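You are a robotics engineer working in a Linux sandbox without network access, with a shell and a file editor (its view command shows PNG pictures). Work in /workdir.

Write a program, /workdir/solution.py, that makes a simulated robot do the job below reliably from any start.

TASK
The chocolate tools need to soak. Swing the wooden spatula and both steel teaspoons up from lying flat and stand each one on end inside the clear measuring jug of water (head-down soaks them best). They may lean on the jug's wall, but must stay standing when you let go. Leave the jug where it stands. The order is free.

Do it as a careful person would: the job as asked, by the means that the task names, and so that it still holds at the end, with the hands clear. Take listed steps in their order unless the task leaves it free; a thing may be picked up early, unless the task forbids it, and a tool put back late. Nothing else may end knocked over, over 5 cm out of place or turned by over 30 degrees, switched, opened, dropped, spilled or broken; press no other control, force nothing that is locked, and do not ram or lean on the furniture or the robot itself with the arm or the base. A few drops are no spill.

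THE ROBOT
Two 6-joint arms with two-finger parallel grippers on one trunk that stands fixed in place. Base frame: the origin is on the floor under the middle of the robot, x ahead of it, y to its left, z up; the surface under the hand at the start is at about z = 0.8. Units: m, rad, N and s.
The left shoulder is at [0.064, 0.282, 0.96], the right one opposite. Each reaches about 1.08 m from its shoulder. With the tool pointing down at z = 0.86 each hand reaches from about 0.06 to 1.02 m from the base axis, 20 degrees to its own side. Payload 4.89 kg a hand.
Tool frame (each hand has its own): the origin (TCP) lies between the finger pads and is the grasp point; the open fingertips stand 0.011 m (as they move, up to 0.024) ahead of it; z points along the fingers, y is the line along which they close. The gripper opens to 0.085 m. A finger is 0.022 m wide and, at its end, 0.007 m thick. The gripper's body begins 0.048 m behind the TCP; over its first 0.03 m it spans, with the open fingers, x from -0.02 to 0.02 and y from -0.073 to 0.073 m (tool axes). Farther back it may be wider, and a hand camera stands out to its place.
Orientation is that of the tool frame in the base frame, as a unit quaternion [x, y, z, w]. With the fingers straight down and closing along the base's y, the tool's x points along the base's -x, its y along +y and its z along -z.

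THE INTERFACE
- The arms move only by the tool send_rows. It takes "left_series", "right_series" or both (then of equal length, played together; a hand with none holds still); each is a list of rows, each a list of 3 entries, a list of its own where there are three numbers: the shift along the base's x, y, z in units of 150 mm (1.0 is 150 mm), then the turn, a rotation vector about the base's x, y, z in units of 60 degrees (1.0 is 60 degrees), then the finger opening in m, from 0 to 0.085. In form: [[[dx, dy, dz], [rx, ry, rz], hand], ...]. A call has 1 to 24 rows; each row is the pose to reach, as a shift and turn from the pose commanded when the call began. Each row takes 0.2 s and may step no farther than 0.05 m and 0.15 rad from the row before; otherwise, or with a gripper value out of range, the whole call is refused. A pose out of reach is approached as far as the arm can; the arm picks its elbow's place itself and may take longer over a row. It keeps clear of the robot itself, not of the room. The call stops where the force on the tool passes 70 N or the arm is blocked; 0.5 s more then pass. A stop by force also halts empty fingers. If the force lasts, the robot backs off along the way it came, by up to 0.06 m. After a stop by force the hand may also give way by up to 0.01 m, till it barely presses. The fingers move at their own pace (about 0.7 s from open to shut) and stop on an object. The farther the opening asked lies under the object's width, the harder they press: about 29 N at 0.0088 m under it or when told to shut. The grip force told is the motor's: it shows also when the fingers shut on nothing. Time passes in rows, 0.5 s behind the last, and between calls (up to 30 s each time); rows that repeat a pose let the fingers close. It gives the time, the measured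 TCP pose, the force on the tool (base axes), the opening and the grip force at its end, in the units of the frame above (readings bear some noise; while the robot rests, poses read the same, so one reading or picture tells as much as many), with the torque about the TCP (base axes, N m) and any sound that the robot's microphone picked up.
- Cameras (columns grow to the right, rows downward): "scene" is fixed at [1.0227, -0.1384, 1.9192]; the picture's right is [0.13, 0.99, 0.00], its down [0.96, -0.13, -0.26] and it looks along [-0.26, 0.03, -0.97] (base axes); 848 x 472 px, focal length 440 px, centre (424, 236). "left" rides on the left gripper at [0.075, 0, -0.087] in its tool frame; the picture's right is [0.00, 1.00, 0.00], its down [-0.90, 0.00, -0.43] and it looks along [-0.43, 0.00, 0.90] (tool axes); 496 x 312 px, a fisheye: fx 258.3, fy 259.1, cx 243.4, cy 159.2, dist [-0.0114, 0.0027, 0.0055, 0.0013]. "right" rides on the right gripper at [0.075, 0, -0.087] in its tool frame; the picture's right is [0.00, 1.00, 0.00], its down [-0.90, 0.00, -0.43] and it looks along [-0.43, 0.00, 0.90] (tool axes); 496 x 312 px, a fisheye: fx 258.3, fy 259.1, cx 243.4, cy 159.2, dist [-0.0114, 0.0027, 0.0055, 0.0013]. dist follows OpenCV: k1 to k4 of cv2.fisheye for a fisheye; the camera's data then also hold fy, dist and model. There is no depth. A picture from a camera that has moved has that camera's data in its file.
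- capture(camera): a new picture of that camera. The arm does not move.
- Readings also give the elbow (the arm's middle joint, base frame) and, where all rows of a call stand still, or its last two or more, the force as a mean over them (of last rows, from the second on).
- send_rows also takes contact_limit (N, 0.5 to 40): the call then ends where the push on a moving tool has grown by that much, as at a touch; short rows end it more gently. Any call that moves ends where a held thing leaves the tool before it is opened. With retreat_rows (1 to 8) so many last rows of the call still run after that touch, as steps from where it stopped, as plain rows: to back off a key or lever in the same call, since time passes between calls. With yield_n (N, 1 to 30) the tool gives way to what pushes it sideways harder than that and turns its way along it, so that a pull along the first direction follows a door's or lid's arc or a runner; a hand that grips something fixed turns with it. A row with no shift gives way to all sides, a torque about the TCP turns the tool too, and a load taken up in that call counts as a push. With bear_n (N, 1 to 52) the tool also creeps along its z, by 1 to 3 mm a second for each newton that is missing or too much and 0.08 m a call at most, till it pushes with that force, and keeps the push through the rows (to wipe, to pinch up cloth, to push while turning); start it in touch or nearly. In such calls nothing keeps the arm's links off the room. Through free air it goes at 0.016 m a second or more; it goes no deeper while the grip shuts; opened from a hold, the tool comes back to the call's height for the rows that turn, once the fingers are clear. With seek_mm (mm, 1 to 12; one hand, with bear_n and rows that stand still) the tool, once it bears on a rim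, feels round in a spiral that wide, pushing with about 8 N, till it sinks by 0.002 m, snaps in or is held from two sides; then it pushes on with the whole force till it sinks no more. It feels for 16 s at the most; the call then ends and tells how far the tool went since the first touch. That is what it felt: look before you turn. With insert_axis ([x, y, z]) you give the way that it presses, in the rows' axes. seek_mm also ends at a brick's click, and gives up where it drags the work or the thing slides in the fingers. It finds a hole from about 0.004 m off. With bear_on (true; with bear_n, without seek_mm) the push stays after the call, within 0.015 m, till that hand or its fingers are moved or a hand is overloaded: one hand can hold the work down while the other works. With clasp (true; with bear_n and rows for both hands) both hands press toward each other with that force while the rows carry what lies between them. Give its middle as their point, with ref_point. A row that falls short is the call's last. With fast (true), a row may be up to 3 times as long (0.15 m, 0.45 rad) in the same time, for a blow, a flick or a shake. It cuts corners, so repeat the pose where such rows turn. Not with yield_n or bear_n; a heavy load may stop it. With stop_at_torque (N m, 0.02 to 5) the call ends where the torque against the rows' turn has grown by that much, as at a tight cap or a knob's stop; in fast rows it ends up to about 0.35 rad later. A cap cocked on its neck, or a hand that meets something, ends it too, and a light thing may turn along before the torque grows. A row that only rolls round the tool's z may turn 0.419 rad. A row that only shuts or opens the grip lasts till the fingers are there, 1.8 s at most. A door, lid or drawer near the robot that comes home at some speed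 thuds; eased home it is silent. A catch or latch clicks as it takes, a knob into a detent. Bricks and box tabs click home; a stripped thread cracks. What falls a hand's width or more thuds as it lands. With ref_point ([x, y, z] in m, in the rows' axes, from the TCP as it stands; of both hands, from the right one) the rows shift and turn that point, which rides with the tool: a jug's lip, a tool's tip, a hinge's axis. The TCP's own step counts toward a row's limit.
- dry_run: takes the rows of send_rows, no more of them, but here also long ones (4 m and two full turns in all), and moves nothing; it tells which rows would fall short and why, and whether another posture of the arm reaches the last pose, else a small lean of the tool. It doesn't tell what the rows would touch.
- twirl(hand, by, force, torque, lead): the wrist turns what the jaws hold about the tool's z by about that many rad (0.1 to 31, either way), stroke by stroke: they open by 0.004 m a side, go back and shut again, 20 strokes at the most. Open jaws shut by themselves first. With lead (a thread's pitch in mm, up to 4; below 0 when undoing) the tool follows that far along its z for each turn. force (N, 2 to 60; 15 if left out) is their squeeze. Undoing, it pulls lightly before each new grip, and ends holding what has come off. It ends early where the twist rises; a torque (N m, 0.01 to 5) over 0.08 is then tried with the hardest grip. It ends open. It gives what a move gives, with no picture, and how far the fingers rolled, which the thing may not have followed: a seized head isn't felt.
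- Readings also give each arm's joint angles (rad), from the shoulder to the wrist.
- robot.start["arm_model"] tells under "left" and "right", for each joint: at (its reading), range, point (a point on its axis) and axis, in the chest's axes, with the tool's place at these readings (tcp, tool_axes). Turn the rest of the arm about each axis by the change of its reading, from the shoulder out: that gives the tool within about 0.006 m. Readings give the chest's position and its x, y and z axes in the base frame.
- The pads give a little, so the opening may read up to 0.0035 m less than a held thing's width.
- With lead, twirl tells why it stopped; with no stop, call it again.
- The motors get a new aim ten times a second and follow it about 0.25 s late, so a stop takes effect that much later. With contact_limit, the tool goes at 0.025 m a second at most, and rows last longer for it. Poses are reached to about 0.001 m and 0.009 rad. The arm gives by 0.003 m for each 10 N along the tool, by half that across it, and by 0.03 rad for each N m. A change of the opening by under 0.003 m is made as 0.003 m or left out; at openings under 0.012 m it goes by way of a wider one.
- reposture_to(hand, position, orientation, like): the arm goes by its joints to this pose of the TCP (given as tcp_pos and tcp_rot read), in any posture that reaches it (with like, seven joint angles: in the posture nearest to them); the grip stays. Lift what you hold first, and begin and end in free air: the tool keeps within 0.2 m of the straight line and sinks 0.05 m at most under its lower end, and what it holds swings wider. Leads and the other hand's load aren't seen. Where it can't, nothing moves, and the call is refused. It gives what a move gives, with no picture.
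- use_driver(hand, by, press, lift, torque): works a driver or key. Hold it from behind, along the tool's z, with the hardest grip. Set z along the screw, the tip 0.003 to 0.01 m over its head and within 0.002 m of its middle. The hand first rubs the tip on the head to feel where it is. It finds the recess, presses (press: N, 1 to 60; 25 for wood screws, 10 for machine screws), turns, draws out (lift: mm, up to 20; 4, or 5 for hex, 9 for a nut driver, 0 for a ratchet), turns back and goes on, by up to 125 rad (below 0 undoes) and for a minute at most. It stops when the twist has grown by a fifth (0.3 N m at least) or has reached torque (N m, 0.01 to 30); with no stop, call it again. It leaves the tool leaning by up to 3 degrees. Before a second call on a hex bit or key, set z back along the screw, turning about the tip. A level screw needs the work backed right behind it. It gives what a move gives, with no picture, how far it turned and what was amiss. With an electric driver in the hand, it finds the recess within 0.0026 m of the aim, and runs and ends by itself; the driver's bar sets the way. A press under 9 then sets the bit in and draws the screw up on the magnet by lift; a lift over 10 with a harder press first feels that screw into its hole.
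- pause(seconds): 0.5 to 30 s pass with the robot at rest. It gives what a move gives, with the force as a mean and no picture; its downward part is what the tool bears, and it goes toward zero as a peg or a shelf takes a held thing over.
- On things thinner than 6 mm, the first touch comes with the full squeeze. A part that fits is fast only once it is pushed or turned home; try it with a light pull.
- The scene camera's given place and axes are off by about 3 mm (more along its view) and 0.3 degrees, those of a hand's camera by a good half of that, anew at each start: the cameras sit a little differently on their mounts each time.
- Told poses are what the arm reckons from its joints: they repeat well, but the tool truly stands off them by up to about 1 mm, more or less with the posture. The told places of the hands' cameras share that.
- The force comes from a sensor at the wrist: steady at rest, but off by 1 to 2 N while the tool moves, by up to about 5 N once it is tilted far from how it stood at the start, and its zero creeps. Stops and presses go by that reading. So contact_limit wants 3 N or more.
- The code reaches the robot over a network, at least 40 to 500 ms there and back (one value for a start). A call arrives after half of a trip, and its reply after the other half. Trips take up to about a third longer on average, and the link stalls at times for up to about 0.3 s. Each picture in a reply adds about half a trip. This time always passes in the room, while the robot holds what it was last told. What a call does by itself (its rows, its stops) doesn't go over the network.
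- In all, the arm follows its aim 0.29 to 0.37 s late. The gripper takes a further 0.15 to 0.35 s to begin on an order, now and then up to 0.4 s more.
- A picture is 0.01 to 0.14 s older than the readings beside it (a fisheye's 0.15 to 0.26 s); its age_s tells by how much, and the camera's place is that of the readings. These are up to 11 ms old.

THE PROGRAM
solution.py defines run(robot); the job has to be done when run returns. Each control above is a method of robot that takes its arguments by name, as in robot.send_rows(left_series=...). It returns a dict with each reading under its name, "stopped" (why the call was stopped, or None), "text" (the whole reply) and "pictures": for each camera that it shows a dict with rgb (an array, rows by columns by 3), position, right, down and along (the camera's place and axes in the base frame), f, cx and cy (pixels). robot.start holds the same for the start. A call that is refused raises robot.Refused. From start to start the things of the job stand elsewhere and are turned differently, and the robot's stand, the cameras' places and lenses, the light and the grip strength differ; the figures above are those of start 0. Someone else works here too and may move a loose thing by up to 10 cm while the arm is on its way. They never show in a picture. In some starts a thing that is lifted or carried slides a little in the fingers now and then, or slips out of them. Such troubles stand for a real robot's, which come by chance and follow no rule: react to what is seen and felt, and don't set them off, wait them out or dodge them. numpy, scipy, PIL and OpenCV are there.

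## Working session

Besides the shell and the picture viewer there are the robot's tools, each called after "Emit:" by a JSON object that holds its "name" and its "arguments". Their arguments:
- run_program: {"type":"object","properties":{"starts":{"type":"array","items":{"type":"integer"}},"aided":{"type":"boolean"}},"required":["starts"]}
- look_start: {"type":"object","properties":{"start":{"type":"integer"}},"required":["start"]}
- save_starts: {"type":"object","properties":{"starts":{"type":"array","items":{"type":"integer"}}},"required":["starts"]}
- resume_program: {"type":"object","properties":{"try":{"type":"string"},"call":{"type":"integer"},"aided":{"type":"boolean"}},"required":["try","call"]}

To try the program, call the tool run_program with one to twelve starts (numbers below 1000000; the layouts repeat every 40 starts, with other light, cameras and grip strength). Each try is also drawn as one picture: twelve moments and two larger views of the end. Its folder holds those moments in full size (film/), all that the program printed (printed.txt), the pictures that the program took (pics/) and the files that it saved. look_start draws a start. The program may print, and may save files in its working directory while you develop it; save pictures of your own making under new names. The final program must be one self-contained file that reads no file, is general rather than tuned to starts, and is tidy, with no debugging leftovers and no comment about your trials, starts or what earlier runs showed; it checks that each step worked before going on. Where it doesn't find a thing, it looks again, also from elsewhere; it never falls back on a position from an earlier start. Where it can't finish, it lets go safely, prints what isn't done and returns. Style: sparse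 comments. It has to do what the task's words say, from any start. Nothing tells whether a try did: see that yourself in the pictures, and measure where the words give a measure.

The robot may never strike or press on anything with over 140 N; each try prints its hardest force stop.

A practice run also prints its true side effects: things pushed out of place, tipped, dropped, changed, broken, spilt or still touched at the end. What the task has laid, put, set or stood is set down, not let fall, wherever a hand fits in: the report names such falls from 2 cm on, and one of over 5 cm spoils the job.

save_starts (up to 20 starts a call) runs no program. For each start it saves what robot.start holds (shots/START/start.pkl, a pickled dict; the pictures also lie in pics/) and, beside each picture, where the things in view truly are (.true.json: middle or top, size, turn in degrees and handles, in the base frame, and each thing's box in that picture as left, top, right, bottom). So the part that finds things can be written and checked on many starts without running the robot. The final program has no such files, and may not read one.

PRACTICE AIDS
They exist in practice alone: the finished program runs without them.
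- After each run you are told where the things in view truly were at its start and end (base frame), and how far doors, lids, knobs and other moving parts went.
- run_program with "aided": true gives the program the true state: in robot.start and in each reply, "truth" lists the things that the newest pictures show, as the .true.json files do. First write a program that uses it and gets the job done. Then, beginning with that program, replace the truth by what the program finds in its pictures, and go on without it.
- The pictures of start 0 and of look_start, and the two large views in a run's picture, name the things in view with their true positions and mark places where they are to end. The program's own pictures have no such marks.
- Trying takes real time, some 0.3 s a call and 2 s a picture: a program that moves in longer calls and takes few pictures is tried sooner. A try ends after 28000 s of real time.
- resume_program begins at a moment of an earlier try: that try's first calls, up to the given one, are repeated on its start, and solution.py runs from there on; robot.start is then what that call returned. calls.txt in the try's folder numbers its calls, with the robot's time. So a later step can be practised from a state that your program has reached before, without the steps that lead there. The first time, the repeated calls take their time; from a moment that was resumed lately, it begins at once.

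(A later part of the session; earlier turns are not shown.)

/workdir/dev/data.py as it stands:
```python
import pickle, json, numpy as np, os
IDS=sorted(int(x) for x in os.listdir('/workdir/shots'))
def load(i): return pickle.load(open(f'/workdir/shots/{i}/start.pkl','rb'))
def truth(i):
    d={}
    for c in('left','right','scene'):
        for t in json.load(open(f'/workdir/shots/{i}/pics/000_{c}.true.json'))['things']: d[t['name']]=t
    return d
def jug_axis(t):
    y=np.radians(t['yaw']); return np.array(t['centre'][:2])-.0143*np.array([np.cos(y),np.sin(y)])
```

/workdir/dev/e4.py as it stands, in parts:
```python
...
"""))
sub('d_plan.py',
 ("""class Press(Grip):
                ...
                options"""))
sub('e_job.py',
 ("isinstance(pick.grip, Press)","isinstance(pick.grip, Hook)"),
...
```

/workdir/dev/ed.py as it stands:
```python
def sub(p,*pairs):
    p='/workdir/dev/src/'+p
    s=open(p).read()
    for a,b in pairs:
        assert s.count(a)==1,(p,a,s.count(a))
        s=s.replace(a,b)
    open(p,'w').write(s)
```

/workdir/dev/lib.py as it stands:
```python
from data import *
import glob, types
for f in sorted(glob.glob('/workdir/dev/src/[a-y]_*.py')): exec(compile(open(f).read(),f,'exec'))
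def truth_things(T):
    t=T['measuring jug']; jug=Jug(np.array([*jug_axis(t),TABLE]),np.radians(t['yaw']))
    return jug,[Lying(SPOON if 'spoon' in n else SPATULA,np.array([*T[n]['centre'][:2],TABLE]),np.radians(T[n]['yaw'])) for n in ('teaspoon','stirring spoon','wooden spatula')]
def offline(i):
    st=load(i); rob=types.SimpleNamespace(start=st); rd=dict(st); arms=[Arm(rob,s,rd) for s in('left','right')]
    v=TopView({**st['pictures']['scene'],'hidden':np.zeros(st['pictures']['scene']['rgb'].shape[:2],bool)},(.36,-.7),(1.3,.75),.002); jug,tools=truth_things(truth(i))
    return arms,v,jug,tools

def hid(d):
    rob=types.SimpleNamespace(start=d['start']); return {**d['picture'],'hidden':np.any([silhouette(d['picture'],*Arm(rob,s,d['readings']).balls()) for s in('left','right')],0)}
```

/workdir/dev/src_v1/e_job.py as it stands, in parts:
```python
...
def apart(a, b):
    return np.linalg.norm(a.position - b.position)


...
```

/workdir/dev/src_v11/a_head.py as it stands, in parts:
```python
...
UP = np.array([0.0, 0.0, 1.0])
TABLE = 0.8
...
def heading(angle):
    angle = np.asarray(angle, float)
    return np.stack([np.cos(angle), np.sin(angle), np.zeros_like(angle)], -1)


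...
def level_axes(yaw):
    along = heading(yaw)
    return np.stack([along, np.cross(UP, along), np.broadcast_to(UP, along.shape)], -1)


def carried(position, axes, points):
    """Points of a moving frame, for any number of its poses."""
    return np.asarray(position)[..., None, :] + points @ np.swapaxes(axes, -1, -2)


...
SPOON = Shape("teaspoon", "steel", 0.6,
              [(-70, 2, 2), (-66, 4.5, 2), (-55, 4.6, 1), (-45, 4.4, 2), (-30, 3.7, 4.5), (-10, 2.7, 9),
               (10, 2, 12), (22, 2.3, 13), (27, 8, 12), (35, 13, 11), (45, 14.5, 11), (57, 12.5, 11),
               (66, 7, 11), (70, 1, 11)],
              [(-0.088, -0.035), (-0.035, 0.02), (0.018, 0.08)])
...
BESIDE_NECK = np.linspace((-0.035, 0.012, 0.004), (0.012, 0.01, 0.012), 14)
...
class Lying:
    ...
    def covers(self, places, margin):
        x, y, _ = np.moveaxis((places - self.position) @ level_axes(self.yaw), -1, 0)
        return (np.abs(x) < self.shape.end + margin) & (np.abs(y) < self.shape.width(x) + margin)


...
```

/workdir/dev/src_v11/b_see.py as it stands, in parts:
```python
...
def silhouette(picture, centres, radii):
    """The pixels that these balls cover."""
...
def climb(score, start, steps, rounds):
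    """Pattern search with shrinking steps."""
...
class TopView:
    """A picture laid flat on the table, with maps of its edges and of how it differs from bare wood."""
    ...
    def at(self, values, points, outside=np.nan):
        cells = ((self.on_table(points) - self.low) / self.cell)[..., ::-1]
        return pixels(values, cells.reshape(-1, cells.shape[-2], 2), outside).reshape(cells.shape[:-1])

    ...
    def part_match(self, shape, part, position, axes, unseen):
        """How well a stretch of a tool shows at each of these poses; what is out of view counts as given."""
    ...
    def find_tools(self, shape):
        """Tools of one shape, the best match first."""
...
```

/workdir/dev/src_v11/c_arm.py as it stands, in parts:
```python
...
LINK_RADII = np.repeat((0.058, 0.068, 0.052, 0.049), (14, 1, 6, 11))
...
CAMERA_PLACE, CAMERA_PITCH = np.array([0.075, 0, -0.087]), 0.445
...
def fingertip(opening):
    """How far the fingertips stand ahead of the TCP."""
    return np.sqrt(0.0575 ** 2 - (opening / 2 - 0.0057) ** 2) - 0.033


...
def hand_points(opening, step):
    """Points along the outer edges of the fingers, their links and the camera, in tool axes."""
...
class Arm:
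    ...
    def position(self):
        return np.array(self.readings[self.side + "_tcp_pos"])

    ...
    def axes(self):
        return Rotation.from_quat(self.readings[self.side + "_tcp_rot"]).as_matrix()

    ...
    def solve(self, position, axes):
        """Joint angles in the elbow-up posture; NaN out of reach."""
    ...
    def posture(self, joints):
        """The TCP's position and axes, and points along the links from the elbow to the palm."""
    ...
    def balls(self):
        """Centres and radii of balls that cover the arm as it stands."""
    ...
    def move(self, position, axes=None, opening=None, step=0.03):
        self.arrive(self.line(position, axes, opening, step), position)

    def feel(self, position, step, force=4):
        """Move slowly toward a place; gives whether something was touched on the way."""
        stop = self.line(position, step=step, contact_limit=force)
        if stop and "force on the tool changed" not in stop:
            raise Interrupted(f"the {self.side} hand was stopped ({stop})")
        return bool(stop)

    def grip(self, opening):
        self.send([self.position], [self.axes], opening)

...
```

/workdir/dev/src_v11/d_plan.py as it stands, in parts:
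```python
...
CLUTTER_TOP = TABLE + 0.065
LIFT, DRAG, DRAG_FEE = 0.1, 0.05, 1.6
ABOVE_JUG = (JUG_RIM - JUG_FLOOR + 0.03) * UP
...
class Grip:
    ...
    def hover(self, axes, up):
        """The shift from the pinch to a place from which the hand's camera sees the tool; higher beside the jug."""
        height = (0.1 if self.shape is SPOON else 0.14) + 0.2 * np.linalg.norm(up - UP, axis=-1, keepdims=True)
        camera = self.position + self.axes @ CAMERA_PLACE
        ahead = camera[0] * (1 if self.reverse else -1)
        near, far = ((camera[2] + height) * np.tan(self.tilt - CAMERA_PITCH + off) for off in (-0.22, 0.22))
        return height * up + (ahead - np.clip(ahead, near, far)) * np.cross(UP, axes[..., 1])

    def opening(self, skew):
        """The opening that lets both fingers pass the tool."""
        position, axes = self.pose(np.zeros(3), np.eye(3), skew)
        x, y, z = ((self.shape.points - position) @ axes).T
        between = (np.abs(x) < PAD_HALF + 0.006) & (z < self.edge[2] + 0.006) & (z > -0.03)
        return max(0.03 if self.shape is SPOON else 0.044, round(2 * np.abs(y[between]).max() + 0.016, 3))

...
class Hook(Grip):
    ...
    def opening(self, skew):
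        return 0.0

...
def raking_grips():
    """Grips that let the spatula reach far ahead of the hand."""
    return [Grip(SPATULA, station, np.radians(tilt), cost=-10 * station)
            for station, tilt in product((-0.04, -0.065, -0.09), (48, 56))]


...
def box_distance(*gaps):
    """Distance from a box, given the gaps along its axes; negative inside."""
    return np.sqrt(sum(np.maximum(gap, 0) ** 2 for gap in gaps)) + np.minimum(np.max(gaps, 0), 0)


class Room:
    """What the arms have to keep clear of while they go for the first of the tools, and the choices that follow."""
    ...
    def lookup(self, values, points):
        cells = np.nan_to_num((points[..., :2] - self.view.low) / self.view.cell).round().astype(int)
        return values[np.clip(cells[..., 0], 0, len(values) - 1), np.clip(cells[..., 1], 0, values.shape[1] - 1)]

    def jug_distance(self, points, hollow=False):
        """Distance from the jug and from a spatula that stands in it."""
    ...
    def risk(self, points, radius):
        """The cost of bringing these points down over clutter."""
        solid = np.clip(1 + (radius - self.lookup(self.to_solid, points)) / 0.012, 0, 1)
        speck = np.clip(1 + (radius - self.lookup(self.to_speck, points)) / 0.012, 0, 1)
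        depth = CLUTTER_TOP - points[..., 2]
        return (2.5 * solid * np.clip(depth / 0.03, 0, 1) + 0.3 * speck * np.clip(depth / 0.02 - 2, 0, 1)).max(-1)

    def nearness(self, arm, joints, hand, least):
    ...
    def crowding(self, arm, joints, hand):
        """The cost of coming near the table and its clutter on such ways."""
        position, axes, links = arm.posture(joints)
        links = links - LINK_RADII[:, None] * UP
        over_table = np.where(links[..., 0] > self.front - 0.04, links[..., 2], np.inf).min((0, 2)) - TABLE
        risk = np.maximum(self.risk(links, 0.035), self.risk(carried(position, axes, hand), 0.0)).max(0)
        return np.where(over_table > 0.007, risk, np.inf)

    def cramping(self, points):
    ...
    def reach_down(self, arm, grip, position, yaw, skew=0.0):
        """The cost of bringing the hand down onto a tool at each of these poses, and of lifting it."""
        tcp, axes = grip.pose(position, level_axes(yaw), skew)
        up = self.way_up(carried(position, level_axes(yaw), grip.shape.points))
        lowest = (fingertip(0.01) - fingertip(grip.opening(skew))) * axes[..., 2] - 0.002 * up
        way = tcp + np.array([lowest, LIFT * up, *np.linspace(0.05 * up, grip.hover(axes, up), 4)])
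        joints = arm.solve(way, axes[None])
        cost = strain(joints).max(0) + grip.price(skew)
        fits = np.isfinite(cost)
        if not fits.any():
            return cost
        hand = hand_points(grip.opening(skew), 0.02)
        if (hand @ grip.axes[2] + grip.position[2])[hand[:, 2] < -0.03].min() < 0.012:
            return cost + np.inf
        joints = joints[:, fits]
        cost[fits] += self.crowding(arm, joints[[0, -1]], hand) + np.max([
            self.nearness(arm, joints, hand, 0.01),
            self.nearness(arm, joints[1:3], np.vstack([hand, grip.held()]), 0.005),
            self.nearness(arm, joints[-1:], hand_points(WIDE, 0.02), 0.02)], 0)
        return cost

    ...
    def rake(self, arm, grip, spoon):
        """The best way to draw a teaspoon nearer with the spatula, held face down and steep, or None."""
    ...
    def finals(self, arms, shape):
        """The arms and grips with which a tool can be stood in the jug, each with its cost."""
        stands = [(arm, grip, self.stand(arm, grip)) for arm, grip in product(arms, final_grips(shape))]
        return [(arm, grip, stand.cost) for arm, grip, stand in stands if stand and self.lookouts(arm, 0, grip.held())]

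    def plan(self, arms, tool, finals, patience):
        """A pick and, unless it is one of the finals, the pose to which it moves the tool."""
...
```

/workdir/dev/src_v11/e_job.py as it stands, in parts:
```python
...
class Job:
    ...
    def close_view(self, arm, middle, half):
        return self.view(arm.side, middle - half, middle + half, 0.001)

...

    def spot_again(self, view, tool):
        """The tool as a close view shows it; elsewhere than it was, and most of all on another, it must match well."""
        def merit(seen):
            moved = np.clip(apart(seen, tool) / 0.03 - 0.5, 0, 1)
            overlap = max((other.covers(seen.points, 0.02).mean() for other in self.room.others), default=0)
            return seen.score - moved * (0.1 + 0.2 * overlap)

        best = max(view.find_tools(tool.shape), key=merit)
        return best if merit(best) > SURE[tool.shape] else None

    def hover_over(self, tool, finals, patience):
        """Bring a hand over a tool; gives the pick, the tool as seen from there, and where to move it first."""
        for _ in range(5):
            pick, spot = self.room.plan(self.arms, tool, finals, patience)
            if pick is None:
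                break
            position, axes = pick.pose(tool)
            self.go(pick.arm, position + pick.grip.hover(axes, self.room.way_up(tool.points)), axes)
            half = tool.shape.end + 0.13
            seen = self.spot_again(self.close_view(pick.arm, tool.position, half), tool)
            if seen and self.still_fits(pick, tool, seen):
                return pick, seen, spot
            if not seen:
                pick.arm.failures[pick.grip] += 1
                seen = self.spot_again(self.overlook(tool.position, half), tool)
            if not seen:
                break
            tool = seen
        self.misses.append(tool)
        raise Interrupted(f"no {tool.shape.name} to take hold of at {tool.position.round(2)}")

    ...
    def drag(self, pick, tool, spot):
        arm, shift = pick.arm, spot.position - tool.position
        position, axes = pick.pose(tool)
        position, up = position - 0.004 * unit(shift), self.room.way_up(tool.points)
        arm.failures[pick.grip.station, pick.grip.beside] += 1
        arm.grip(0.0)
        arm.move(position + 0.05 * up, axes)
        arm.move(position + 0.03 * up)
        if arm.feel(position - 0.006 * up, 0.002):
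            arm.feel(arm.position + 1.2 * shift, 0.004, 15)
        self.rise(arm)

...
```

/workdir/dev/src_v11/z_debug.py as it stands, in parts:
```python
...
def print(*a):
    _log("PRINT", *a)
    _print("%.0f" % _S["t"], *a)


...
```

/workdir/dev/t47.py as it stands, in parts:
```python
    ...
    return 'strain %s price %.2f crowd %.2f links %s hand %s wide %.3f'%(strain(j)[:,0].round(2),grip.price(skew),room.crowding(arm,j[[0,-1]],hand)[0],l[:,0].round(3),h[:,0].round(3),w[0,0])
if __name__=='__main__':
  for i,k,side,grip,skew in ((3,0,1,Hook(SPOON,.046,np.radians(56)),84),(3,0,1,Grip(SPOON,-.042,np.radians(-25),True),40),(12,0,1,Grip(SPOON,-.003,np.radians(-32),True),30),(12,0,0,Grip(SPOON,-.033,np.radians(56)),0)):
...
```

```bash
cd /workdir/dev; export OMP_NUM_THREADS=1 OPENBLAS_NUM_THREADS=1; cat > t54.py <<'E'
from lib import *
import collections
# the things of all layouts: height, size and where they stand
by=collections.defaultdict(list)
for i in range(40):
    for t in json.load(open(f'/workdir/shots/{i}/pics/000_scene.true.json'))['things']:
        top=(t.get('foot_top_z') or [0,t.get('top_z',0)])[1]
        by[t['name']].append((*t['centre'][:2],top-.8,*(t.get('size') or [0,0])[:2]))
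for k,v in sorted(by.items(),key=lambda kv:-np.max(np.array(kv[1])[:,2])):
    v=np.array(v); print('%-38s n%3d top %3.0f size %3.0f %3.0f  x %.2f..%.2f y %.2f..%.2f'%(k,len(v),1e3*v[:,2].max(),1e3*v[:,3].max(),1e3*v[:,4].max(),v[:,0].min(),v[:,0].max(),v[:,1].min(),v[:,1].max()))
E
python t54.py
cat > t55.py <<'E'
from lib import *
from PIL import Image
def pic(run,n):
    d=json.load(open(f'/workdir/runs/{run}/pics/{n}.json')); d['rgb']=np.array(Image.open(f'/workdir/runs/{run}/pics/{n}.png').convert('RGB')); return d
def with_hand(p,side,st):
    C=np.array([[0,1,0],[-np.cos(CAMERA_PITCH),0,-np.sin(CAMERA_PITCH)],[-np.sin(CAMERA_PITCH),0,np.cos(CAMERA_PITCH)]]).T
    A=np.array([p['right'],p['down'],p['along']]).T@C.T; P=np.array(p['position'])-A@CAMERA_PLACE
    rd=dict(st); rd[side+'_tcp_pos']=P; rd[side+'_tcp_rot']=Rotation.from_matrix(A).as_quat()
    arm=Arm(types.SimpleNamespace(start=st),side,rd)
    return {**p,'hidden':silhouette(p,*arm.balls())},P,A
if __name__=='__main__':
  st=load(34); mid=np.array([1.011,.096,.8])
  for n in ('074','080','087','093','101'):
    p,P,A=with_hand(pic('038_start34',n+'_left'),'left',st)
    v=TopView(p,mid-.2,mid+.2,.001); f=v.find_tools(SPOON)
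    print(n,P.round(3),A[:,2].round(2),[(t.position[:2].round(3).tolist(),round(np.degrees(t.yaw)),round(t.score,2)) for t in f[:3]])
    pose=np.array([[1.011,.096,np.radians(-3)]]); pose,val=climb(partial(v.tool_match,SPOON),pose[0],(.003,.003,.03),5)
    pl,fl=np.array([[*pose[:2],.8]]),level_axes(pose[2:])
    print('   true',pose.round(3),round(val,2),[v.part_match(SPOON,q,pl,fl,u).round(2) for q,u in zip(SPOON.parts,(.3,.3,0))],[np.nan_to_num(v.at(v.maps['steel'],carried(pl,fl,BESIDE_NECK*[1,s,1]))).mean().round(2) for s in(-1,1)])
    Image.fromarray(np.hstack([v.rgb*v.seen[...,None],np.repeat((255*np.nan_to_num(v.maps['steel']))[...,None],3,2).astype('uint8'),np.repeat((255*v.busy)[...,None],3,2).astype('uint8')])).save(f'z_{n}.png')
  Image.fromarray(np.vstack([np.array(Image.open(f'z_{n}.png')) for n in ('074','087','101')])).save('z.png')
E
python t55.py
```

```text
measuring jug                          n 40 top 145 size 173 120  x 0.61..0.88 y -0.33..0.07
stirring spoon                         n 40 top  14 size 140  29  x 0.82..1.09 y 0.08..0.39
teaspoon                               n 40 top  14 size 140  29  x 0.83..1.11 y -0.28..-0.07
wooden spatula                         n 40 top  12 size 297  57  x 0.57..0.81 y 0.07..0.42
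074 [1.013 0.154 0.925] [ 0.48 -0.56 -0.67] [([1.009, 0.096], -2, np.float64(0.42)), ([0.874, 0.049], -21, np.float64(0.36)), ([0.952, -0.069], 10, np.float64(0.32))]
   true [ 1.009  0.096 -0.034] 0.42 [array([0.29]), array([0.53]), array([0.55])] [np.float32(0.0), np.float32(0.02)]
080 [0.825 0.164 1.141] [ 0.13 -0.04 -0.99] [([1.009, 0.097], -2, np.float64(0.5)), ([1.142, 0.258], 147, np.float64(0.4)), ([0.893, -0.071], 174, np.float64(0.37))]
   true [ 1.009  0.097 -0.032] 0.5 [array([0.62]), array([0.46]), array([0.53])] [np.float32(0.01), np.float32(0.04)]
087 [1.007 0.151 0.925] [ 0.48 -0.57 -0.67] [([1.01, 0.096], -2, np.float64(0.43)), ([0.868, 0.046], -61, np.float64(0.38)), ([0.908, 0.079], -82, np.float64(0.36))]
   true [ 1.009  0.096 -0.044] 0.43 [array([0.31]), array([0.55]), array([0.55])] [np.float32(0.0), np.float32(0.03)]
093 [0.819 0.162 1.141] [ 0.13 -0.04 -0.99] [([1.011, 0.096], -3, np.float64(0.51)), ([0.892, -0.07], 174, np.float64(0.37)), ([1.136, 0.26], 153, np.float64(0.37))]
   true [ 1.011  0.097 -0.044] 0.51 [array([0.65]), array([0.49]), array([0.55])] [np.float32(0.01), np.float32(0.06)]
101 [0.985 0.151 0.924] [ 0.65 -0.52 -0.56] [([1.009, 0.096], -2, np.float64(0.55)), ([0.891, 0.033], -36, np.float64(0.34)), ([0.882, 0.006], -8, np.float64(0.33))]
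   true [ 1.009  0.096 -0.036] 0.55 [array([0.76]), array([0.55]), array([0.53])] [np.float32(0.0), np.float32(0.02)]
```

View /workdir/dev/z.png

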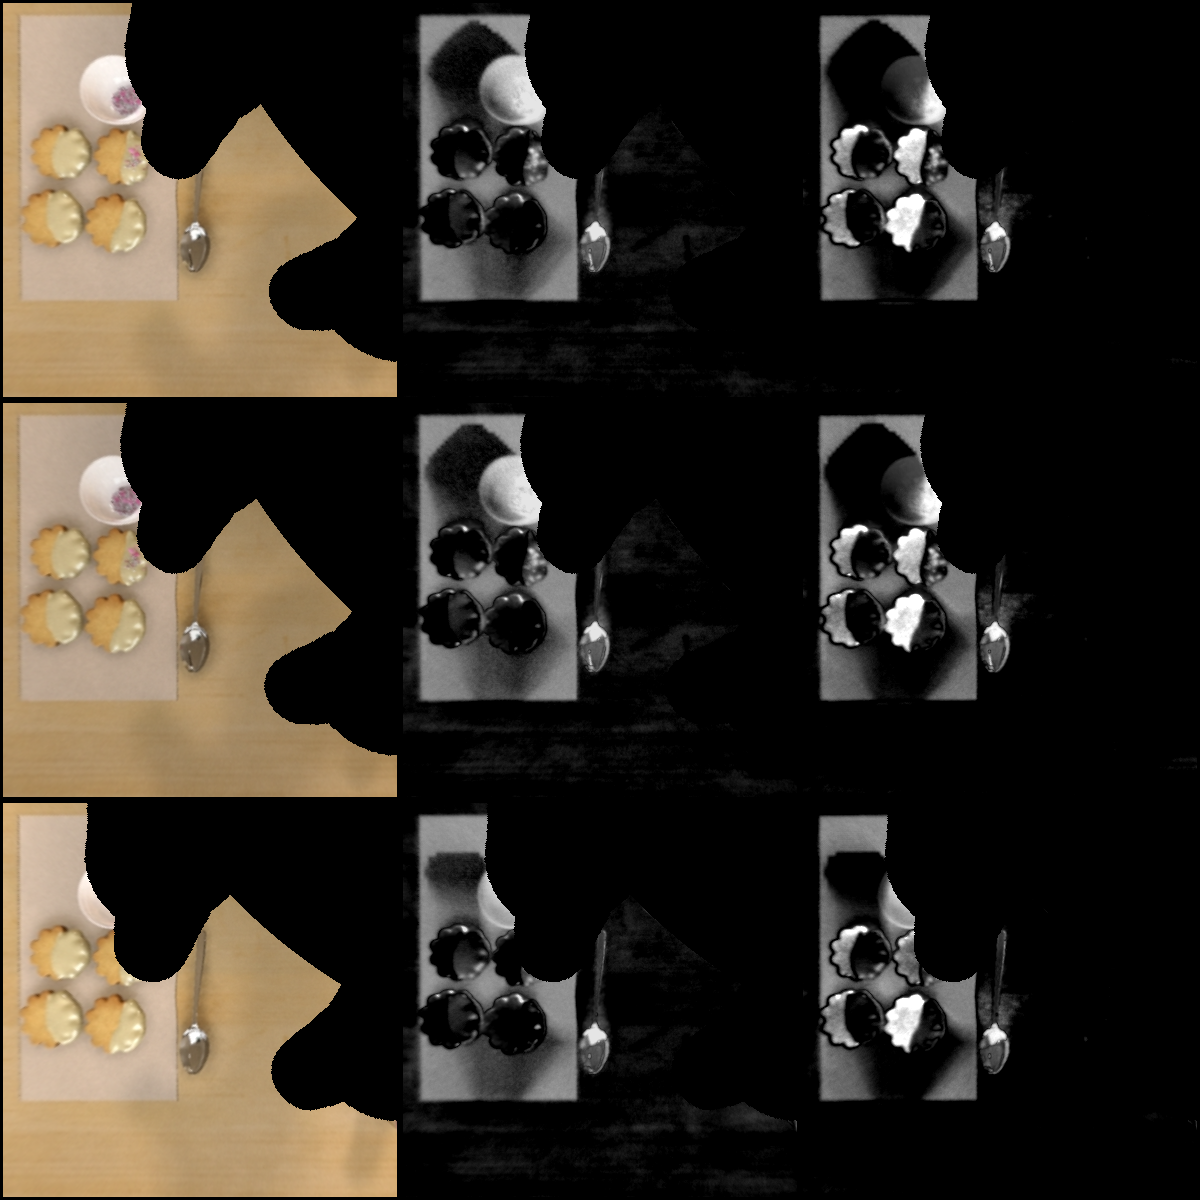

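```bash
cd /workdir/dev; export OMP_NUM_THREADS=1 OPENBLAS_NUM_THREADS=1; cat > t56.py <<'E'
# plans with the clearance of links and hand from solid clutter
from lib import *
import sys,time
def gaps(room,pick,tool):
    arm,grip=pick.arm,pick.grip; p,a=pick.pose(tool)
    p=p+(fingertip(0.01)-fingertip(grip.opening(pick.skew)))*a[:,2]
    L=arm.posture(arm.solve(p,a))[2]; H=carried(p,a,hand_points(grip.opening(pick.skew),.01))
    d=np.hypot(np.maximum(room.lookup(room.to_solid,L),0),np.maximum(L[:,2]-CLUTTER_TOP,0))-LINK_RADII
    k=d.argmin(); over=room.lookup(room.to_solid,H)<0.004
    low=H[over][H[over,2].argmin()] if over.any() else None
    return 'link %3.0f (#%d %.2f %.2f u%.0f)'%(1e3*d[k],k,*L[k,:2],1e3*(L[k,2]-TABLE-LINK_RADII[k]))+('' if low is None or low[2]>CLUTTER_TOP else ' hand %.2f %.2f h%.0f'%(*low[:2],1e3*(low[2]-TABLE)))
def line(room,arms,tool):
    pick,spot=room.plan(arms,tool,room.finals(arms,tool.shape),0.9)
    s='%-8s %.2f %5.2f %4.0f '%(tool.shape.name,*tool.position[:2],np.degrees(tool.yaw))
    if pick is None: return s+'NONE'
    kind='hook' if isinstance(pick.grip,Hook) else 'relay' if spot else 'direct'
    return s+'%-6s c%.2f %s u%.3f t%3.0f s%4.0f '%(kind,pick.cost,pick.arm.side[0],pick.grip.station,np.degrees(pick.grip.tilt),np.degrees(pick.skew))+gaps(room,pick,tool)
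if __name__=='__main__':
  for i in [int(a) for a in sys.argv[1:]]:
    arms,v,jug,tools=offline(i)
    for tool in tools:
        room=Room(v,jug,[],[tool]+[o for o in tools if o is not tool])
        print('%2d'%i,line(room,arms,tool),flush=True)
E
(python t56.py $(seq 0 19) > q1.txt & python t56.py $(seq 20 39) > q2.txt; wait); cat q1.txt q2.txt > q_before.txt; awk '{for(i=1;i<=NF;i++) if($i=="link" && $(i+1)<12) {print; next}} /hand|NONE/{print}' q_before.txt
```

```text
 7 teaspoon 0.93  0.12   15 direct c2.68 l u-0.033 t 51 s   0 link -12 (#31 0.80 0.08 u48) hand 0.90 0.08 h5
12 teaspoon 1.00 -0.12  -51 relay  c1.75 r u-0.003 t 32 s  30 link  30 (#31 0.94 -0.09 u71) hand 0.98 -0.03 h64
20 spatula  0.67  0.38  -50 direct c0.00 l u-0.035 t 50 s   0 link  11 (#31 0.58 0.48 u49)
34 teaspoon 1.01  0.10   -3 hook   c1.47 l u0.046 t 48 s -48 link  -6 (#14 0.86 0.38 u59)
37 teaspoon 1.03 -0.07  -10 direct c3.09 l u-0.033 t 51 s   0 link -16 (#31 0.89 -0.05 u48) hand 0.99 -0.04 h5
```

```bash
cd /workdir/dev; export OMP_NUM_THREADS=1 OPENBLAS_NUM_THREADS=1; cat > t57.py <<'E'
from lib import *
from PIL import Image
ims=[]
for i in [int(a) for a in sys.argv[1:]] if (sys:=__import__('sys')) else []:
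    arms,v,jug,tools=offline(i); room=Room(v,jug,[],tools)
    im=v.rgb.copy(); s=room.to_solid<0; edge=s&~ndimage.binary_erosion(s,iterations=1); im[edge]=(255,0,0)
    sp=(room.to_speck<.001)&~s; im[sp]=(im[sp]*.5+np.array([0,0,127])).astype('uint8')
    ims.append(im[80:440,60:690])
n=3; rows=[np.hstack(ims[k:k+n]) for k in range(0,len(ims),n)]
Image.fromarray(np.vstack(rows)).save('z.png')
E
python t57.py 7 12 34 37 30 31 32 33 35 36 38 39
```

```text
(no output)
```

View /workdir/dev/z.png

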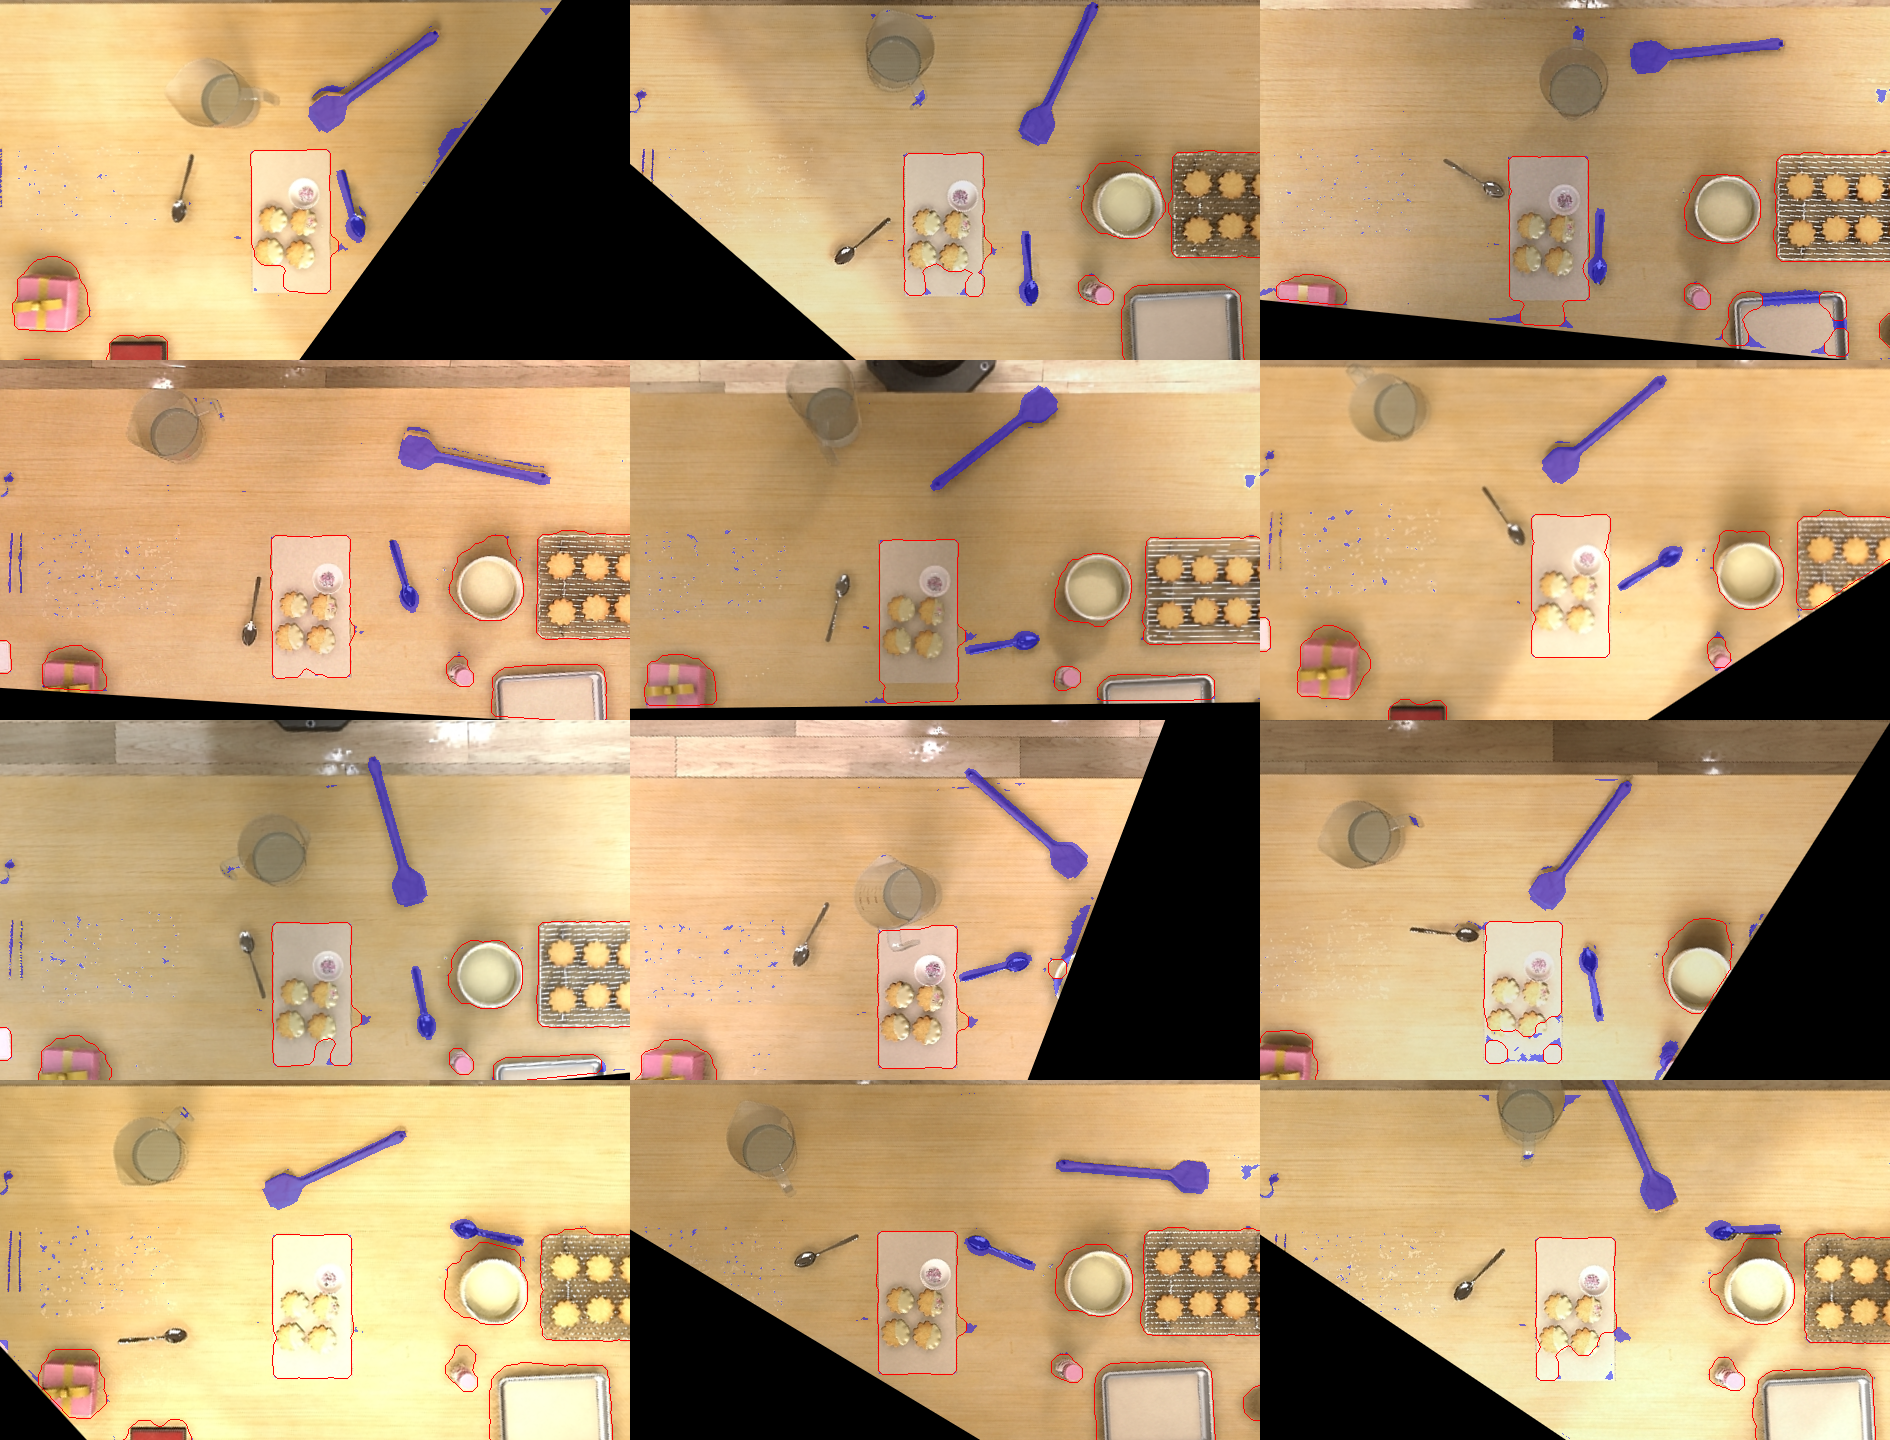

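```bash
cd /workdir/dev; export OMP_NUM_THREADS=1 OPENBLAS_NUM_THREADS=1
python - <<'E'
from ed import sub
sub('d_plan.py',
("LIFT, DRAG, DRAG_FEE = 0.1, 0.05, 1.6","LIFT, APPROACH = 0.1, 0.075\nDRAG, DRAG_FEE = 0.05, 1.6"),
("""        return (2.5 * solid * np.clip(depth / 0.03, 0, 1) + 0.3 * speck * np.clip(depth / 0.02 - 2, 0, 1)).max(-1)
""","""        each = 2.5 * solid * np.clip(depth / 0.03, 0, 1) + 0.3 * speck * np.clip(depth / 0.02 - 2, 0, 1)
        return each.max(-1) + 2 * each.mean(-1)
"""),
('''        """The cost of coming near the table and its clutter on such ways."""
        position, axes, links = arm.posture(joints)
        links = links - LINK_RADII[:, None] * UP
        over_table = np.where(links[..., 0] > self.front - 0.04, links[..., 2], np.inf).min((0, 2)) - TABLE
        risk = np.maximum(self.risk(links, 0.035), self.risk(carried(position, axes, hand), 0.0)).max(0)
        return np.where(over_table > 0.007, risk, np.inf)
''','''        """The cost of coming near the table and its clutter on such ways; the links feel no touch and keep off."""
        position, axes, links = arm.posture(joints)
        to_table = np.where(links[..., 0] > self.front - 0.04, links[..., 2] - TABLE, np.inf)
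        to_solid = box_distance(self.lookup(self.to_solid, links), links[..., 2] - CLUTTER_TOP)
        gap = (np.minimum(to_table, to_solid) - LINK_RADII).min((0, 2))
        risk = self.risk(links - LINK_RADII[:, None] * UP, 0.05) + self.risk(carried(position, axes, hand), 0.0)
        return np.where(gap > 0.007, risk.max(0), np.inf)
'''),
("np.linspace(0.05 * up, grip.hover(axes, up), 4)","np.linspace(APPROACH * up, grip.hover(axes, up), 4)"))
sub('c_arm.py',
('''    def grip(self, opening):
''','''    def touch_down(self, position, up, slack):
        """Feel the way down to a place; gives whether the first touch came no higher above it than the slack."""
        touched = self.feel(position + 0.025 * up, 0.005) or self.feel(position - 0.008 * up, 0.002)
        return touched and self.position[2] < position[2] + slack

    def grip(self, opening):
'''))
sub('e_job.py',
("""        arm.move(position + 0.05 * up, axes)
        arm.move(position + 0.03 * up)
        if arm.feel(position - 0.006 * up, 0.002):
""","""        arm.move(position + APPROACH * up, axes)
        if arm.touch_down(position, up, 0.016):
"""),
("""        arm.move(position + 0.05 * up, axes)
        touch = position + (fingertip(0.01) - fingertip(arm.opening)) * axes[:, 2]
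        arm.move(touch + 0.025 * up, axes)
        on_table = arm.feel(touch - 0.008 * up, 0.002) and arm.position[2] < touch[2] + 0.004
""","""        arm.move(position + APPROACH * up, axes)
        on_table = arm.touch_down(position + (fingertip(0.01) - fingertip(arm.opening)) * axes[:, 2], up, 0.004)
"""),
("    def spot_again(self, view, tool):","    def spot_again(self, view, tool, trust=0.0):"),
("return seen.score - moved * (0.1 + 0.2 * overlap)","return seen.score - moved * (0.1 + 0.2 * overlap) + trust * (apart(seen, tool) < 0.006)"),
("        for _ in range(5):\n            pick, spot =","        for looks in range(5):\n            pick, spot ="),
("self.close_view(pick.arm, tool.position, half), tool)","self.close_view(pick.arm, tool.position, half), tool, 0.08 * (looks > 0))"))
E
grep -h "rows take/drag " ../runs/03[2-7]*/log.txt | grep TOUCH | awk '{print $1,$4,$5,$6,$7,$8}' | head -40
(python t56.py $(seq 0 19) > q1.txt & python t56.py $(seq 20 39) > q2.txt; wait); cat q1.txt q2.txt > q_after.txt; python - <<'E'
for a,b in zip(open('q_before.txt'),open('q_after.txt')):
    f=lambda s:s.split()[5:6]+s.split()[7:11]
    if f(a)!=f(b) or 'hand' in b: print(a+b)
E
```

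```text
112.8 r 19 [1.0597, -0.1587, 0.8261]
162.2 l 19 [1.051, 0.14, 0.8286]
35.2 l 18 [0.8828, 0.1549, 0.8288]
38.1 r 19 [1.0794, -0.2175, 0.8277]
41.9 r 18 [1.0802, -0.1964, 0.8265]
38.1 r 18 [0.9219, -0.1212, 0.8315]
225.8 l 18 [0.8823, -0.0948, 0.8306]
38.8 r 19 [1.0015, -0.1169, 0.8289]
38.4 r 19 [1.0795, -0.1893, 0.8276]
87.0 r 19 [1.0803, -0.2302, 0.8274]
36.0 r 19 [0.9244, -0.1197, 0.8318]
45.3 l 18 [0.9693, 0.1287, 0.8302]
69.1 r 19 [1.0619, -0.156, 0.8293]
121.3 r 19 [1.0518, -0.1617, 0.827]
175.9 r 18 [1.0314, -0.1524, 0.8297]
46.6 l 18 [1.0336, 0.1005, 0.8296]
 7 teaspoon 0.93  0.12   15 direct c2.68 l u-0.033 t 51 s   0 link -12 (#31 0.80 0.08 u48) hand 0.90 0.08 h5
 7 teaspoon 0.93  0.12   15 hook   c0.23 l u0.046 t 35 s -48 link  39 (#14 0.78 0.35 u104)

12 teaspoon 1.00 -0.12  -51 relay  c1.75 r u-0.003 t 32 s  30 link  30 (#31 0.94 -0.09 u71) hand 0.98 -0.03 h64
12 teaspoon 1.00 -0.12  -51 relay  c1.77 r u-0.003 t 32 s  30 link  30 (#31 0.94 -0.09 u71) hand 0.98 -0.03 h64

14 spatula  0.65  0.33 -144 direct c0.17 l u-0.035 t 40 s   0 link  19 (#31 0.74 0.40 u65)
14 spatula  0.65  0.33 -144 direct c0.33 l u-0.035 t 30 s   0 link  42 (#31 0.72 0.39 u77)

26 teaspoon 1.01  0.11   70 relay  c1.62 l u-0.012 t 40 s  50 link  23 (#31 0.97 0.17 u64)
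26 teaspoon 1.01  0.11   70 relay  c1.68 l u-0.030 t 40 s  50 link  36 (#31 0.96 0.15 u64)

27 spatula  0.61  0.40 -120 direct c0.07 l u-0.035 t 50 s  10 link  13 (#30 0.67 0.54 u68)
27 spatula  0.61  0.40 -120 direct c0.20 l u-0.035 t 40 s   0 link  28 (#31 0.67 0.50 u65)

30 teaspoon 1.09  0.16  100 hook   c0.49 l u0.046 t 56 s -84 link  15 (#14 0.84 0.29 u10)
30 teaspoon 1.09  0.16  100 hook   c0.58 l u0.046 t 48 s -84 link  17 (#14 0.85 0.30 u47)

34 teaspoon 1.01  0.10   -3 hook   c1.47 l u0.046 t 48 s -48 link  -6 (#14 0.86 0.38 u59)
34 teaspoon 1.01  0.10   -3 hook   c4.50 l u-0.025 t 48 s -60 link  21 (#14 0.82 0.38 u70) hand 0.98 0.07 h-0

37 teaspoon 1.03 -0.07  -10 direct c3.09 l u-0.033 t 51 s   0 link -16 (#31 0.89 -0.05 u48) hand 0.99 -0.04 h5
37 teaspoon 1.03 -0.07  -10 hook   c4.28 r u0.005 t 56 s  72 link  59 (#31 0.98 -0.15 u39) hand 1.05 -0.04 h18
```

```bash
cd /workdir/dev; export OMP_NUM_THREADS=1 OPENBLAS_NUM_THREADS=1
sed -i "s#glob.glob('/workdir/dev/src/\[a-y\]_\*.py')#glob.glob('/workdir/dev/'+os.environ.get('SRC','src')+'/[a-y]_*.py')#" lib.py; head -3 lib.py
cat > t58.py <<'E'
# plans for spoons moved at random
from t56 import *
rng=np.random.default_rng(int(sys.argv[1]))
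for n in range(int(sys.argv[2])):
    i=int(rng.integers(40)); arms,v,jug,tools=offline(i); k=int(rng.integers(2))
    room=Room(v,jug,[],tools)
    for _ in range(200):
        tool=Lying(SPOON,tools[k].position+rng.uniform(.04,.1)*heading(rng.uniform(0,7)),tools[k].yaw+rng.uniform(-.6,.6))
        if room.jug_distance(tool.points).min()>.005 and room.lookup(room.to_solid,tool.points).min()>.0: break
    room=Room(v,jug,[],[tool]+tools); room.others=[o for o in tools if o is not tools[k]]
    room.to_speck=np.where(tools[k].covers(v.places,0.04),np.maximum(room.to_speck,0.03),room.to_speck)
    print('%2d'%i,line(room,arms,tool),flush=True)
E
(SRC=src_v11 timeout 560 python t58.py 1 100 > s_old.txt & timeout 560 python t58.py 1 100 > s_new.txt; wait); python - <<'E'
import re
n=0
for a,b in zip(open('s_old.txt'),open('s_new.txt')):
    n+=1
    bad=lambda s:'NONE' in s or 'hand' in s or int(re.search(r'link +(\S+)',s).group(1))<5
    if bad(a) or bad(b): print(a+b)
print(n)
E
```

```text
from data import *
import glob, types
for f in sorted(glob.glob('/workdir/dev/'+os.environ.get('SRC','src')+'/[a-y]_*.py')): exec(compile(open(f).read(),f,'exec'))
32 teaspoon 0.97 -0.06 -184 hook   c3.87 r u-0.025 t 56 s-120 link  44 (#31 0.93 -0.13 u39) hand 1.00 -0.04 h-0
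32 teaspoon 0.97 -0.06 -184 hook   c4.61 r u0.005 t 56 s-108 link  54 (#31 0.92 -0.13 u39) hand 0.97 -0.03 h-0

16 teaspoon 1.16  0.11 -205 NONE
16 teaspoon 1.16  0.11 -205 NONE

30 teaspoon 1.11  0.25  121 hook   c2.15 l u0.046 t 35 s-132 link   8 (#31 1.01 0.30 u73) hand 1.04 0.31 h50
30 teaspoon 1.11  0.25  121 NONE

33 teaspoon 1.09  0.19   82 hook   c2.31 l u0.046 t 48 s-108 link -16 (#14 0.85 0.45 u48) hand 0.99 0.27 h38
33 teaspoon 1.09  0.19   82 NONE

35 teaspoon 1.03 -0.20  107 NONE
35 teaspoon 1.03 -0.20  107 NONE

 5 teaspoon 1.00 -0.15  135 hook   c2.32 r u0.046 t 15 s-108 link  39 (#31 0.94 -0.13 u90) hand 0.97 -0.09 h49
 5 teaspoon 1.00 -0.15  135 hook   c2.36 r u0.046 t 15 s-108 link  39 (#31 0.94 -0.13 u90) hand 0.97 -0.09 h49

 9 teaspoon 1.11  0.14  163 relay  c1.82 l u0.003 t 48 s   0 link  -4 (#14 0.87 0.34 u45)
 9 teaspoon 1.11  0.14  163 hook   c0.66 l u0.046 t 48 s-156 link  16 (#14 0.83 0.28 u46)

13 teaspoon 1.17 -0.24 -165 NONE
13 teaspoon 1.17 -0.24 -165 NONE

21 teaspoon 1.11  0.24  -48 direct c2.91 l u-0.033 t 56 s   0 link -39 (#14 0.85 0.54 u26) hand 1.10 0.32 h23
21 teaspoon 1.11  0.24  -48 relay  c2.90 l u-0.030 t 40 s  30 link  15 (#14 0.86 0.44 u80) hand 1.10 0.31 h49

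16 teaspoon 1.18  0.10 -196 NONE
16 teaspoon 1.18  0.10 -196 NONE

12 teaspoon 1.15  0.24   25 hook   c3.85 l u-0.025 t 56 s -48 link -44 (#14 0.85 0.47 u10) hand 1.08 0.32 h36
12 teaspoon 1.15  0.24   25 NONE

100
```

```bash
cd /workdir/dev; export OMP_NUM_THREADS=1 OPENBLAS_NUM_THREADS=1
cat > t59.py <<'E'
# the hard ones among spoons moved at random, with the rake as a way out
from t56 import *
def case(i,k,x,y,yaw):
    arms,v,jug,tools=offline(i); tool=Lying(SPOON,np.array([x,y,.8]),np.radians(yaw))
    room=Room(v,jug,[],[tool]+tools); room.others=[o for o in tools if o is not tools[k]]
    room.to_speck=np.where(tools[k].covers(v.places,0.04),np.maximum(room.to_speck,0.03),room.to_speck)
    return arms,room,tool,tools
def report(arms,room,tool):
    s=line(room,arms,tool)
    if 'NONE' in s:
        rakes=[(a.side[0],g.station,round(np.degrees(g.tilt)),r.cost) for a,g in product(arms,raking_grips()) if (r:=room.rake(a,g,tool))]
        s+=' far %.3f rake '%min(np.linalg.norm(tool.position-a.base) for a in arms)+('%s %.3f %d c%.2f'%min(rakes,key=lambda r:r[3]) if rakes else 'NO')
    return s
if __name__=='__main__':
  rng=np.random.default_rng(int(sys.argv[1]))
  for n in range(int(sys.argv[2])):
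    i=int(rng.integers(40)); arms,v,jug,tools=offline(i); k=int(rng.integers(2))
    room=Room(v,jug,[],tools)
    for _ in range(200):
        tool=Lying(SPOON,tools[k].position+rng.uniform(.04,.1)*heading(rng.uniform(0,7)),tools[k].yaw+rng.uniform(-.6,.6))
        if room.jug_distance(tool.points).min()>.005 and room.lookup(room.to_solid,tool.points).min()>.0: break
    if tool.position[0]<.98: continue
    arms,room,tool,_=case(i,k,*tool.position[:2],np.degrees(tool.yaw))
    print('%2d %d'%(i,k),report(arms,room,tool),flush=True)
E
(timeout 560 python t59.py 1 300 > s1.txt & timeout 560 python t59.py 2 300 > s2.txt; wait); wc -l s1.txt s2.txt; grep -h "NONE\|hand" s1.txt s2.txt
```

```text
  137 s1.txt
  135 s2.txt
  272 total
16 1 teaspoon 1.16  0.11 -205 NONE far 1.154 rake l -0.090 56 c3.16
30 1 teaspoon 1.11  0.25  121 NONE far 1.074 rake l -0.040 56 c1.84
33 1 teaspoon 1.09  0.19   82 NONE far 1.072 rake l -0.065 56 c1.18
35 0 teaspoon 1.03 -0.20  107 NONE far 1.006 rake r -0.090 56 c1.28
 5 0 teaspoon 1.00 -0.15  135 hook   c2.36 r u0.046 t 15 s-108 link  39 (#31 0.94 -0.13 u90) hand 0.97 -0.09 h49
13 0 teaspoon 1.17 -0.24 -165 NONE far 1.141 rake r -0.090 56 c3.93
21 1 teaspoon 1.11  0.24  -48 relay  c2.90 l u-0.030 t 40 s  30 link  15 (#14 0.86 0.44 u80) hand 1.10 0.31 h49
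16 1 teaspoon 1.18  0.10 -196 NONE far 1.175 rake l -0.090 56 c5.10
12 1 teaspoon 1.15  0.24   25 NONE far 1.117 rake l -0.090 48 c1.41
29 1 teaspoon 1.14  0.21  131 NONE far 1.112 rake l -0.090 48 c1.54
29 1 teaspoon 1.15  0.20  128 NONE far 1.127 rake l -0.090 48 c1.75
23 1 teaspoon 1.05  0.26 -175 relay  c1.80 l u-0.030 t 32 s -20 link  11 (#31 1.01 0.28 u76) hand 1.04 0.30 h60
30 1 teaspoon 1.15  0.20  114 NONE far 1.126 rake l -0.040 48 c1.81
 8 1 teaspoon 1.12  0.18   13 direct c2.69 l u-0.033 t 51 s   0 link  27 (#31 0.99 0.15 u48) hand 1.02 0.21 h46
12 1 teaspoon 1.13  0.27   -8 relay  c2.67 l u-0.030 t-40 s  10 link  14 (#14 0.86 0.41 u79) hand 1.09 0.32 h49
29 1 teaspoon 1.16  0.14  131 NONE far 1.145 rake l -0.065 56 c2.36
16 1 teaspoon 1.14  0.08 -175 NONE far 1.143 rake l -0.090 48 c2.32
 8 1 teaspoon 1.12  0.11   50 NONE far 1.116 rake l -0.040 48 c1.44
36 0 teaspoon 1.13 -0.28   93 NONE far 1.090 rake r -0.090 56 c1.36
 3 0 teaspoon 1.10 -0.17  -62 NONE far 1.082 rake r -0.090 56 c1.51
13 0 teaspoon 1.18 -0.28 -143 NONE far 1.140 rake r -0.090 56 c2.81
26 1 teaspoon 1.10  0.15   50 NONE far 1.091 rake l -0.040 48 c1.16
 3 0 teaspoon 1.13 -0.15   -8 NONE far 1.114 rake r -0.090 56 c1.86
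21 1 teaspoon 1.14  0.21  -87 NONE far 1.108 rake l -0.040 48 c1.32
33 1 teaspoon 1.09  0.19   90 NONE far 1.065 rake l -0.065 56 c1.11
 3 0 teaspoon 1.14 -0.12  -56 NONE far 1.128 rake r -0.090 56 c1.80
 3 0 teaspoon 1.11 -0.21  -65 NONE far 1.081 rake r -0.090 56 c1.53
10 0 teaspoon 1.12 -0.11  -40 NONE far 1.113 rake r -0.090 56 c1.56
34 1 teaspoon 1.05  0.11   14 hook   c4.54 l u-0.025 t 35 s -48 link  22 (#31 0.98 0.12 u73) hand 1.03 0.07 h-0
 7 1 teaspoon 1.02  0.12    8 relay  c3.52 l u-0.012 t-32 s -10 link  23 (#31 0.95 0.12 u76) hand 1.01 0.10 h0
 8 1 teaspoon 1.13  0.15   56 NONE far 1.115 rake l -0.065 48 c1.51
13 0 teaspoon 1.20 -0.26 -196 NONE far 1.161 rake r -0.090 56 c2.26
 9 1 teaspoon 1.13  0.09  194 NONE far 1.128 rake l -0.065 48 c1.75
13 0 teaspoon 1.21 -0.28 -172 NONE far 1.168 rake r -0.090 56 c4.89
26 1 teaspoon 1.09  0.13   91 NONE far 1.085 rake l -0.040 48 c1.11
10 1 teaspoon 1.08  0.25  -31 relay  c1.15 l u0.003 t 40 s   0 link  12 (#31 1.01 0.29 u66) hand 1.07 0.34 h63
16 1 teaspoon 1.15  0.14 -196 NONE far 1.138 rake l -0.090 56 c3.46
16 1 teaspoon 1.17  0.14 -180 NONE far 1.157 rake l -0.090 56 c2.75
10 1 teaspoon 1.00  0.29  -32 direct c1.71 l u-0.033 t 51 s   0 link  36 (#31 0.88 0.36 u48) hand 0.98 0.35 h47
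30 1 teaspoon 1.17  0.17  124 NONE far 1.150 rake l -0.090 48 c2.09
30 1 teaspoon 1.13  0.18  105 NONE far 1.105 rake l -0.040 48 c1.47
26 1 teaspoon 1.09  0.13   84 NONE far 1.076 rake l -0.040 48 c1.04
23 1 teaspoon 1.14  0.21 -133 NONE far 1.115 rake l -0.090 48 c1.56
22 0 teaspoon 1.00 -0.15  -24 relay  c1.23 r u-0.003 t-25 s  10 link  35 (#31 0.95 -0.13 u83) hand 0.98 -0.09 h60
```

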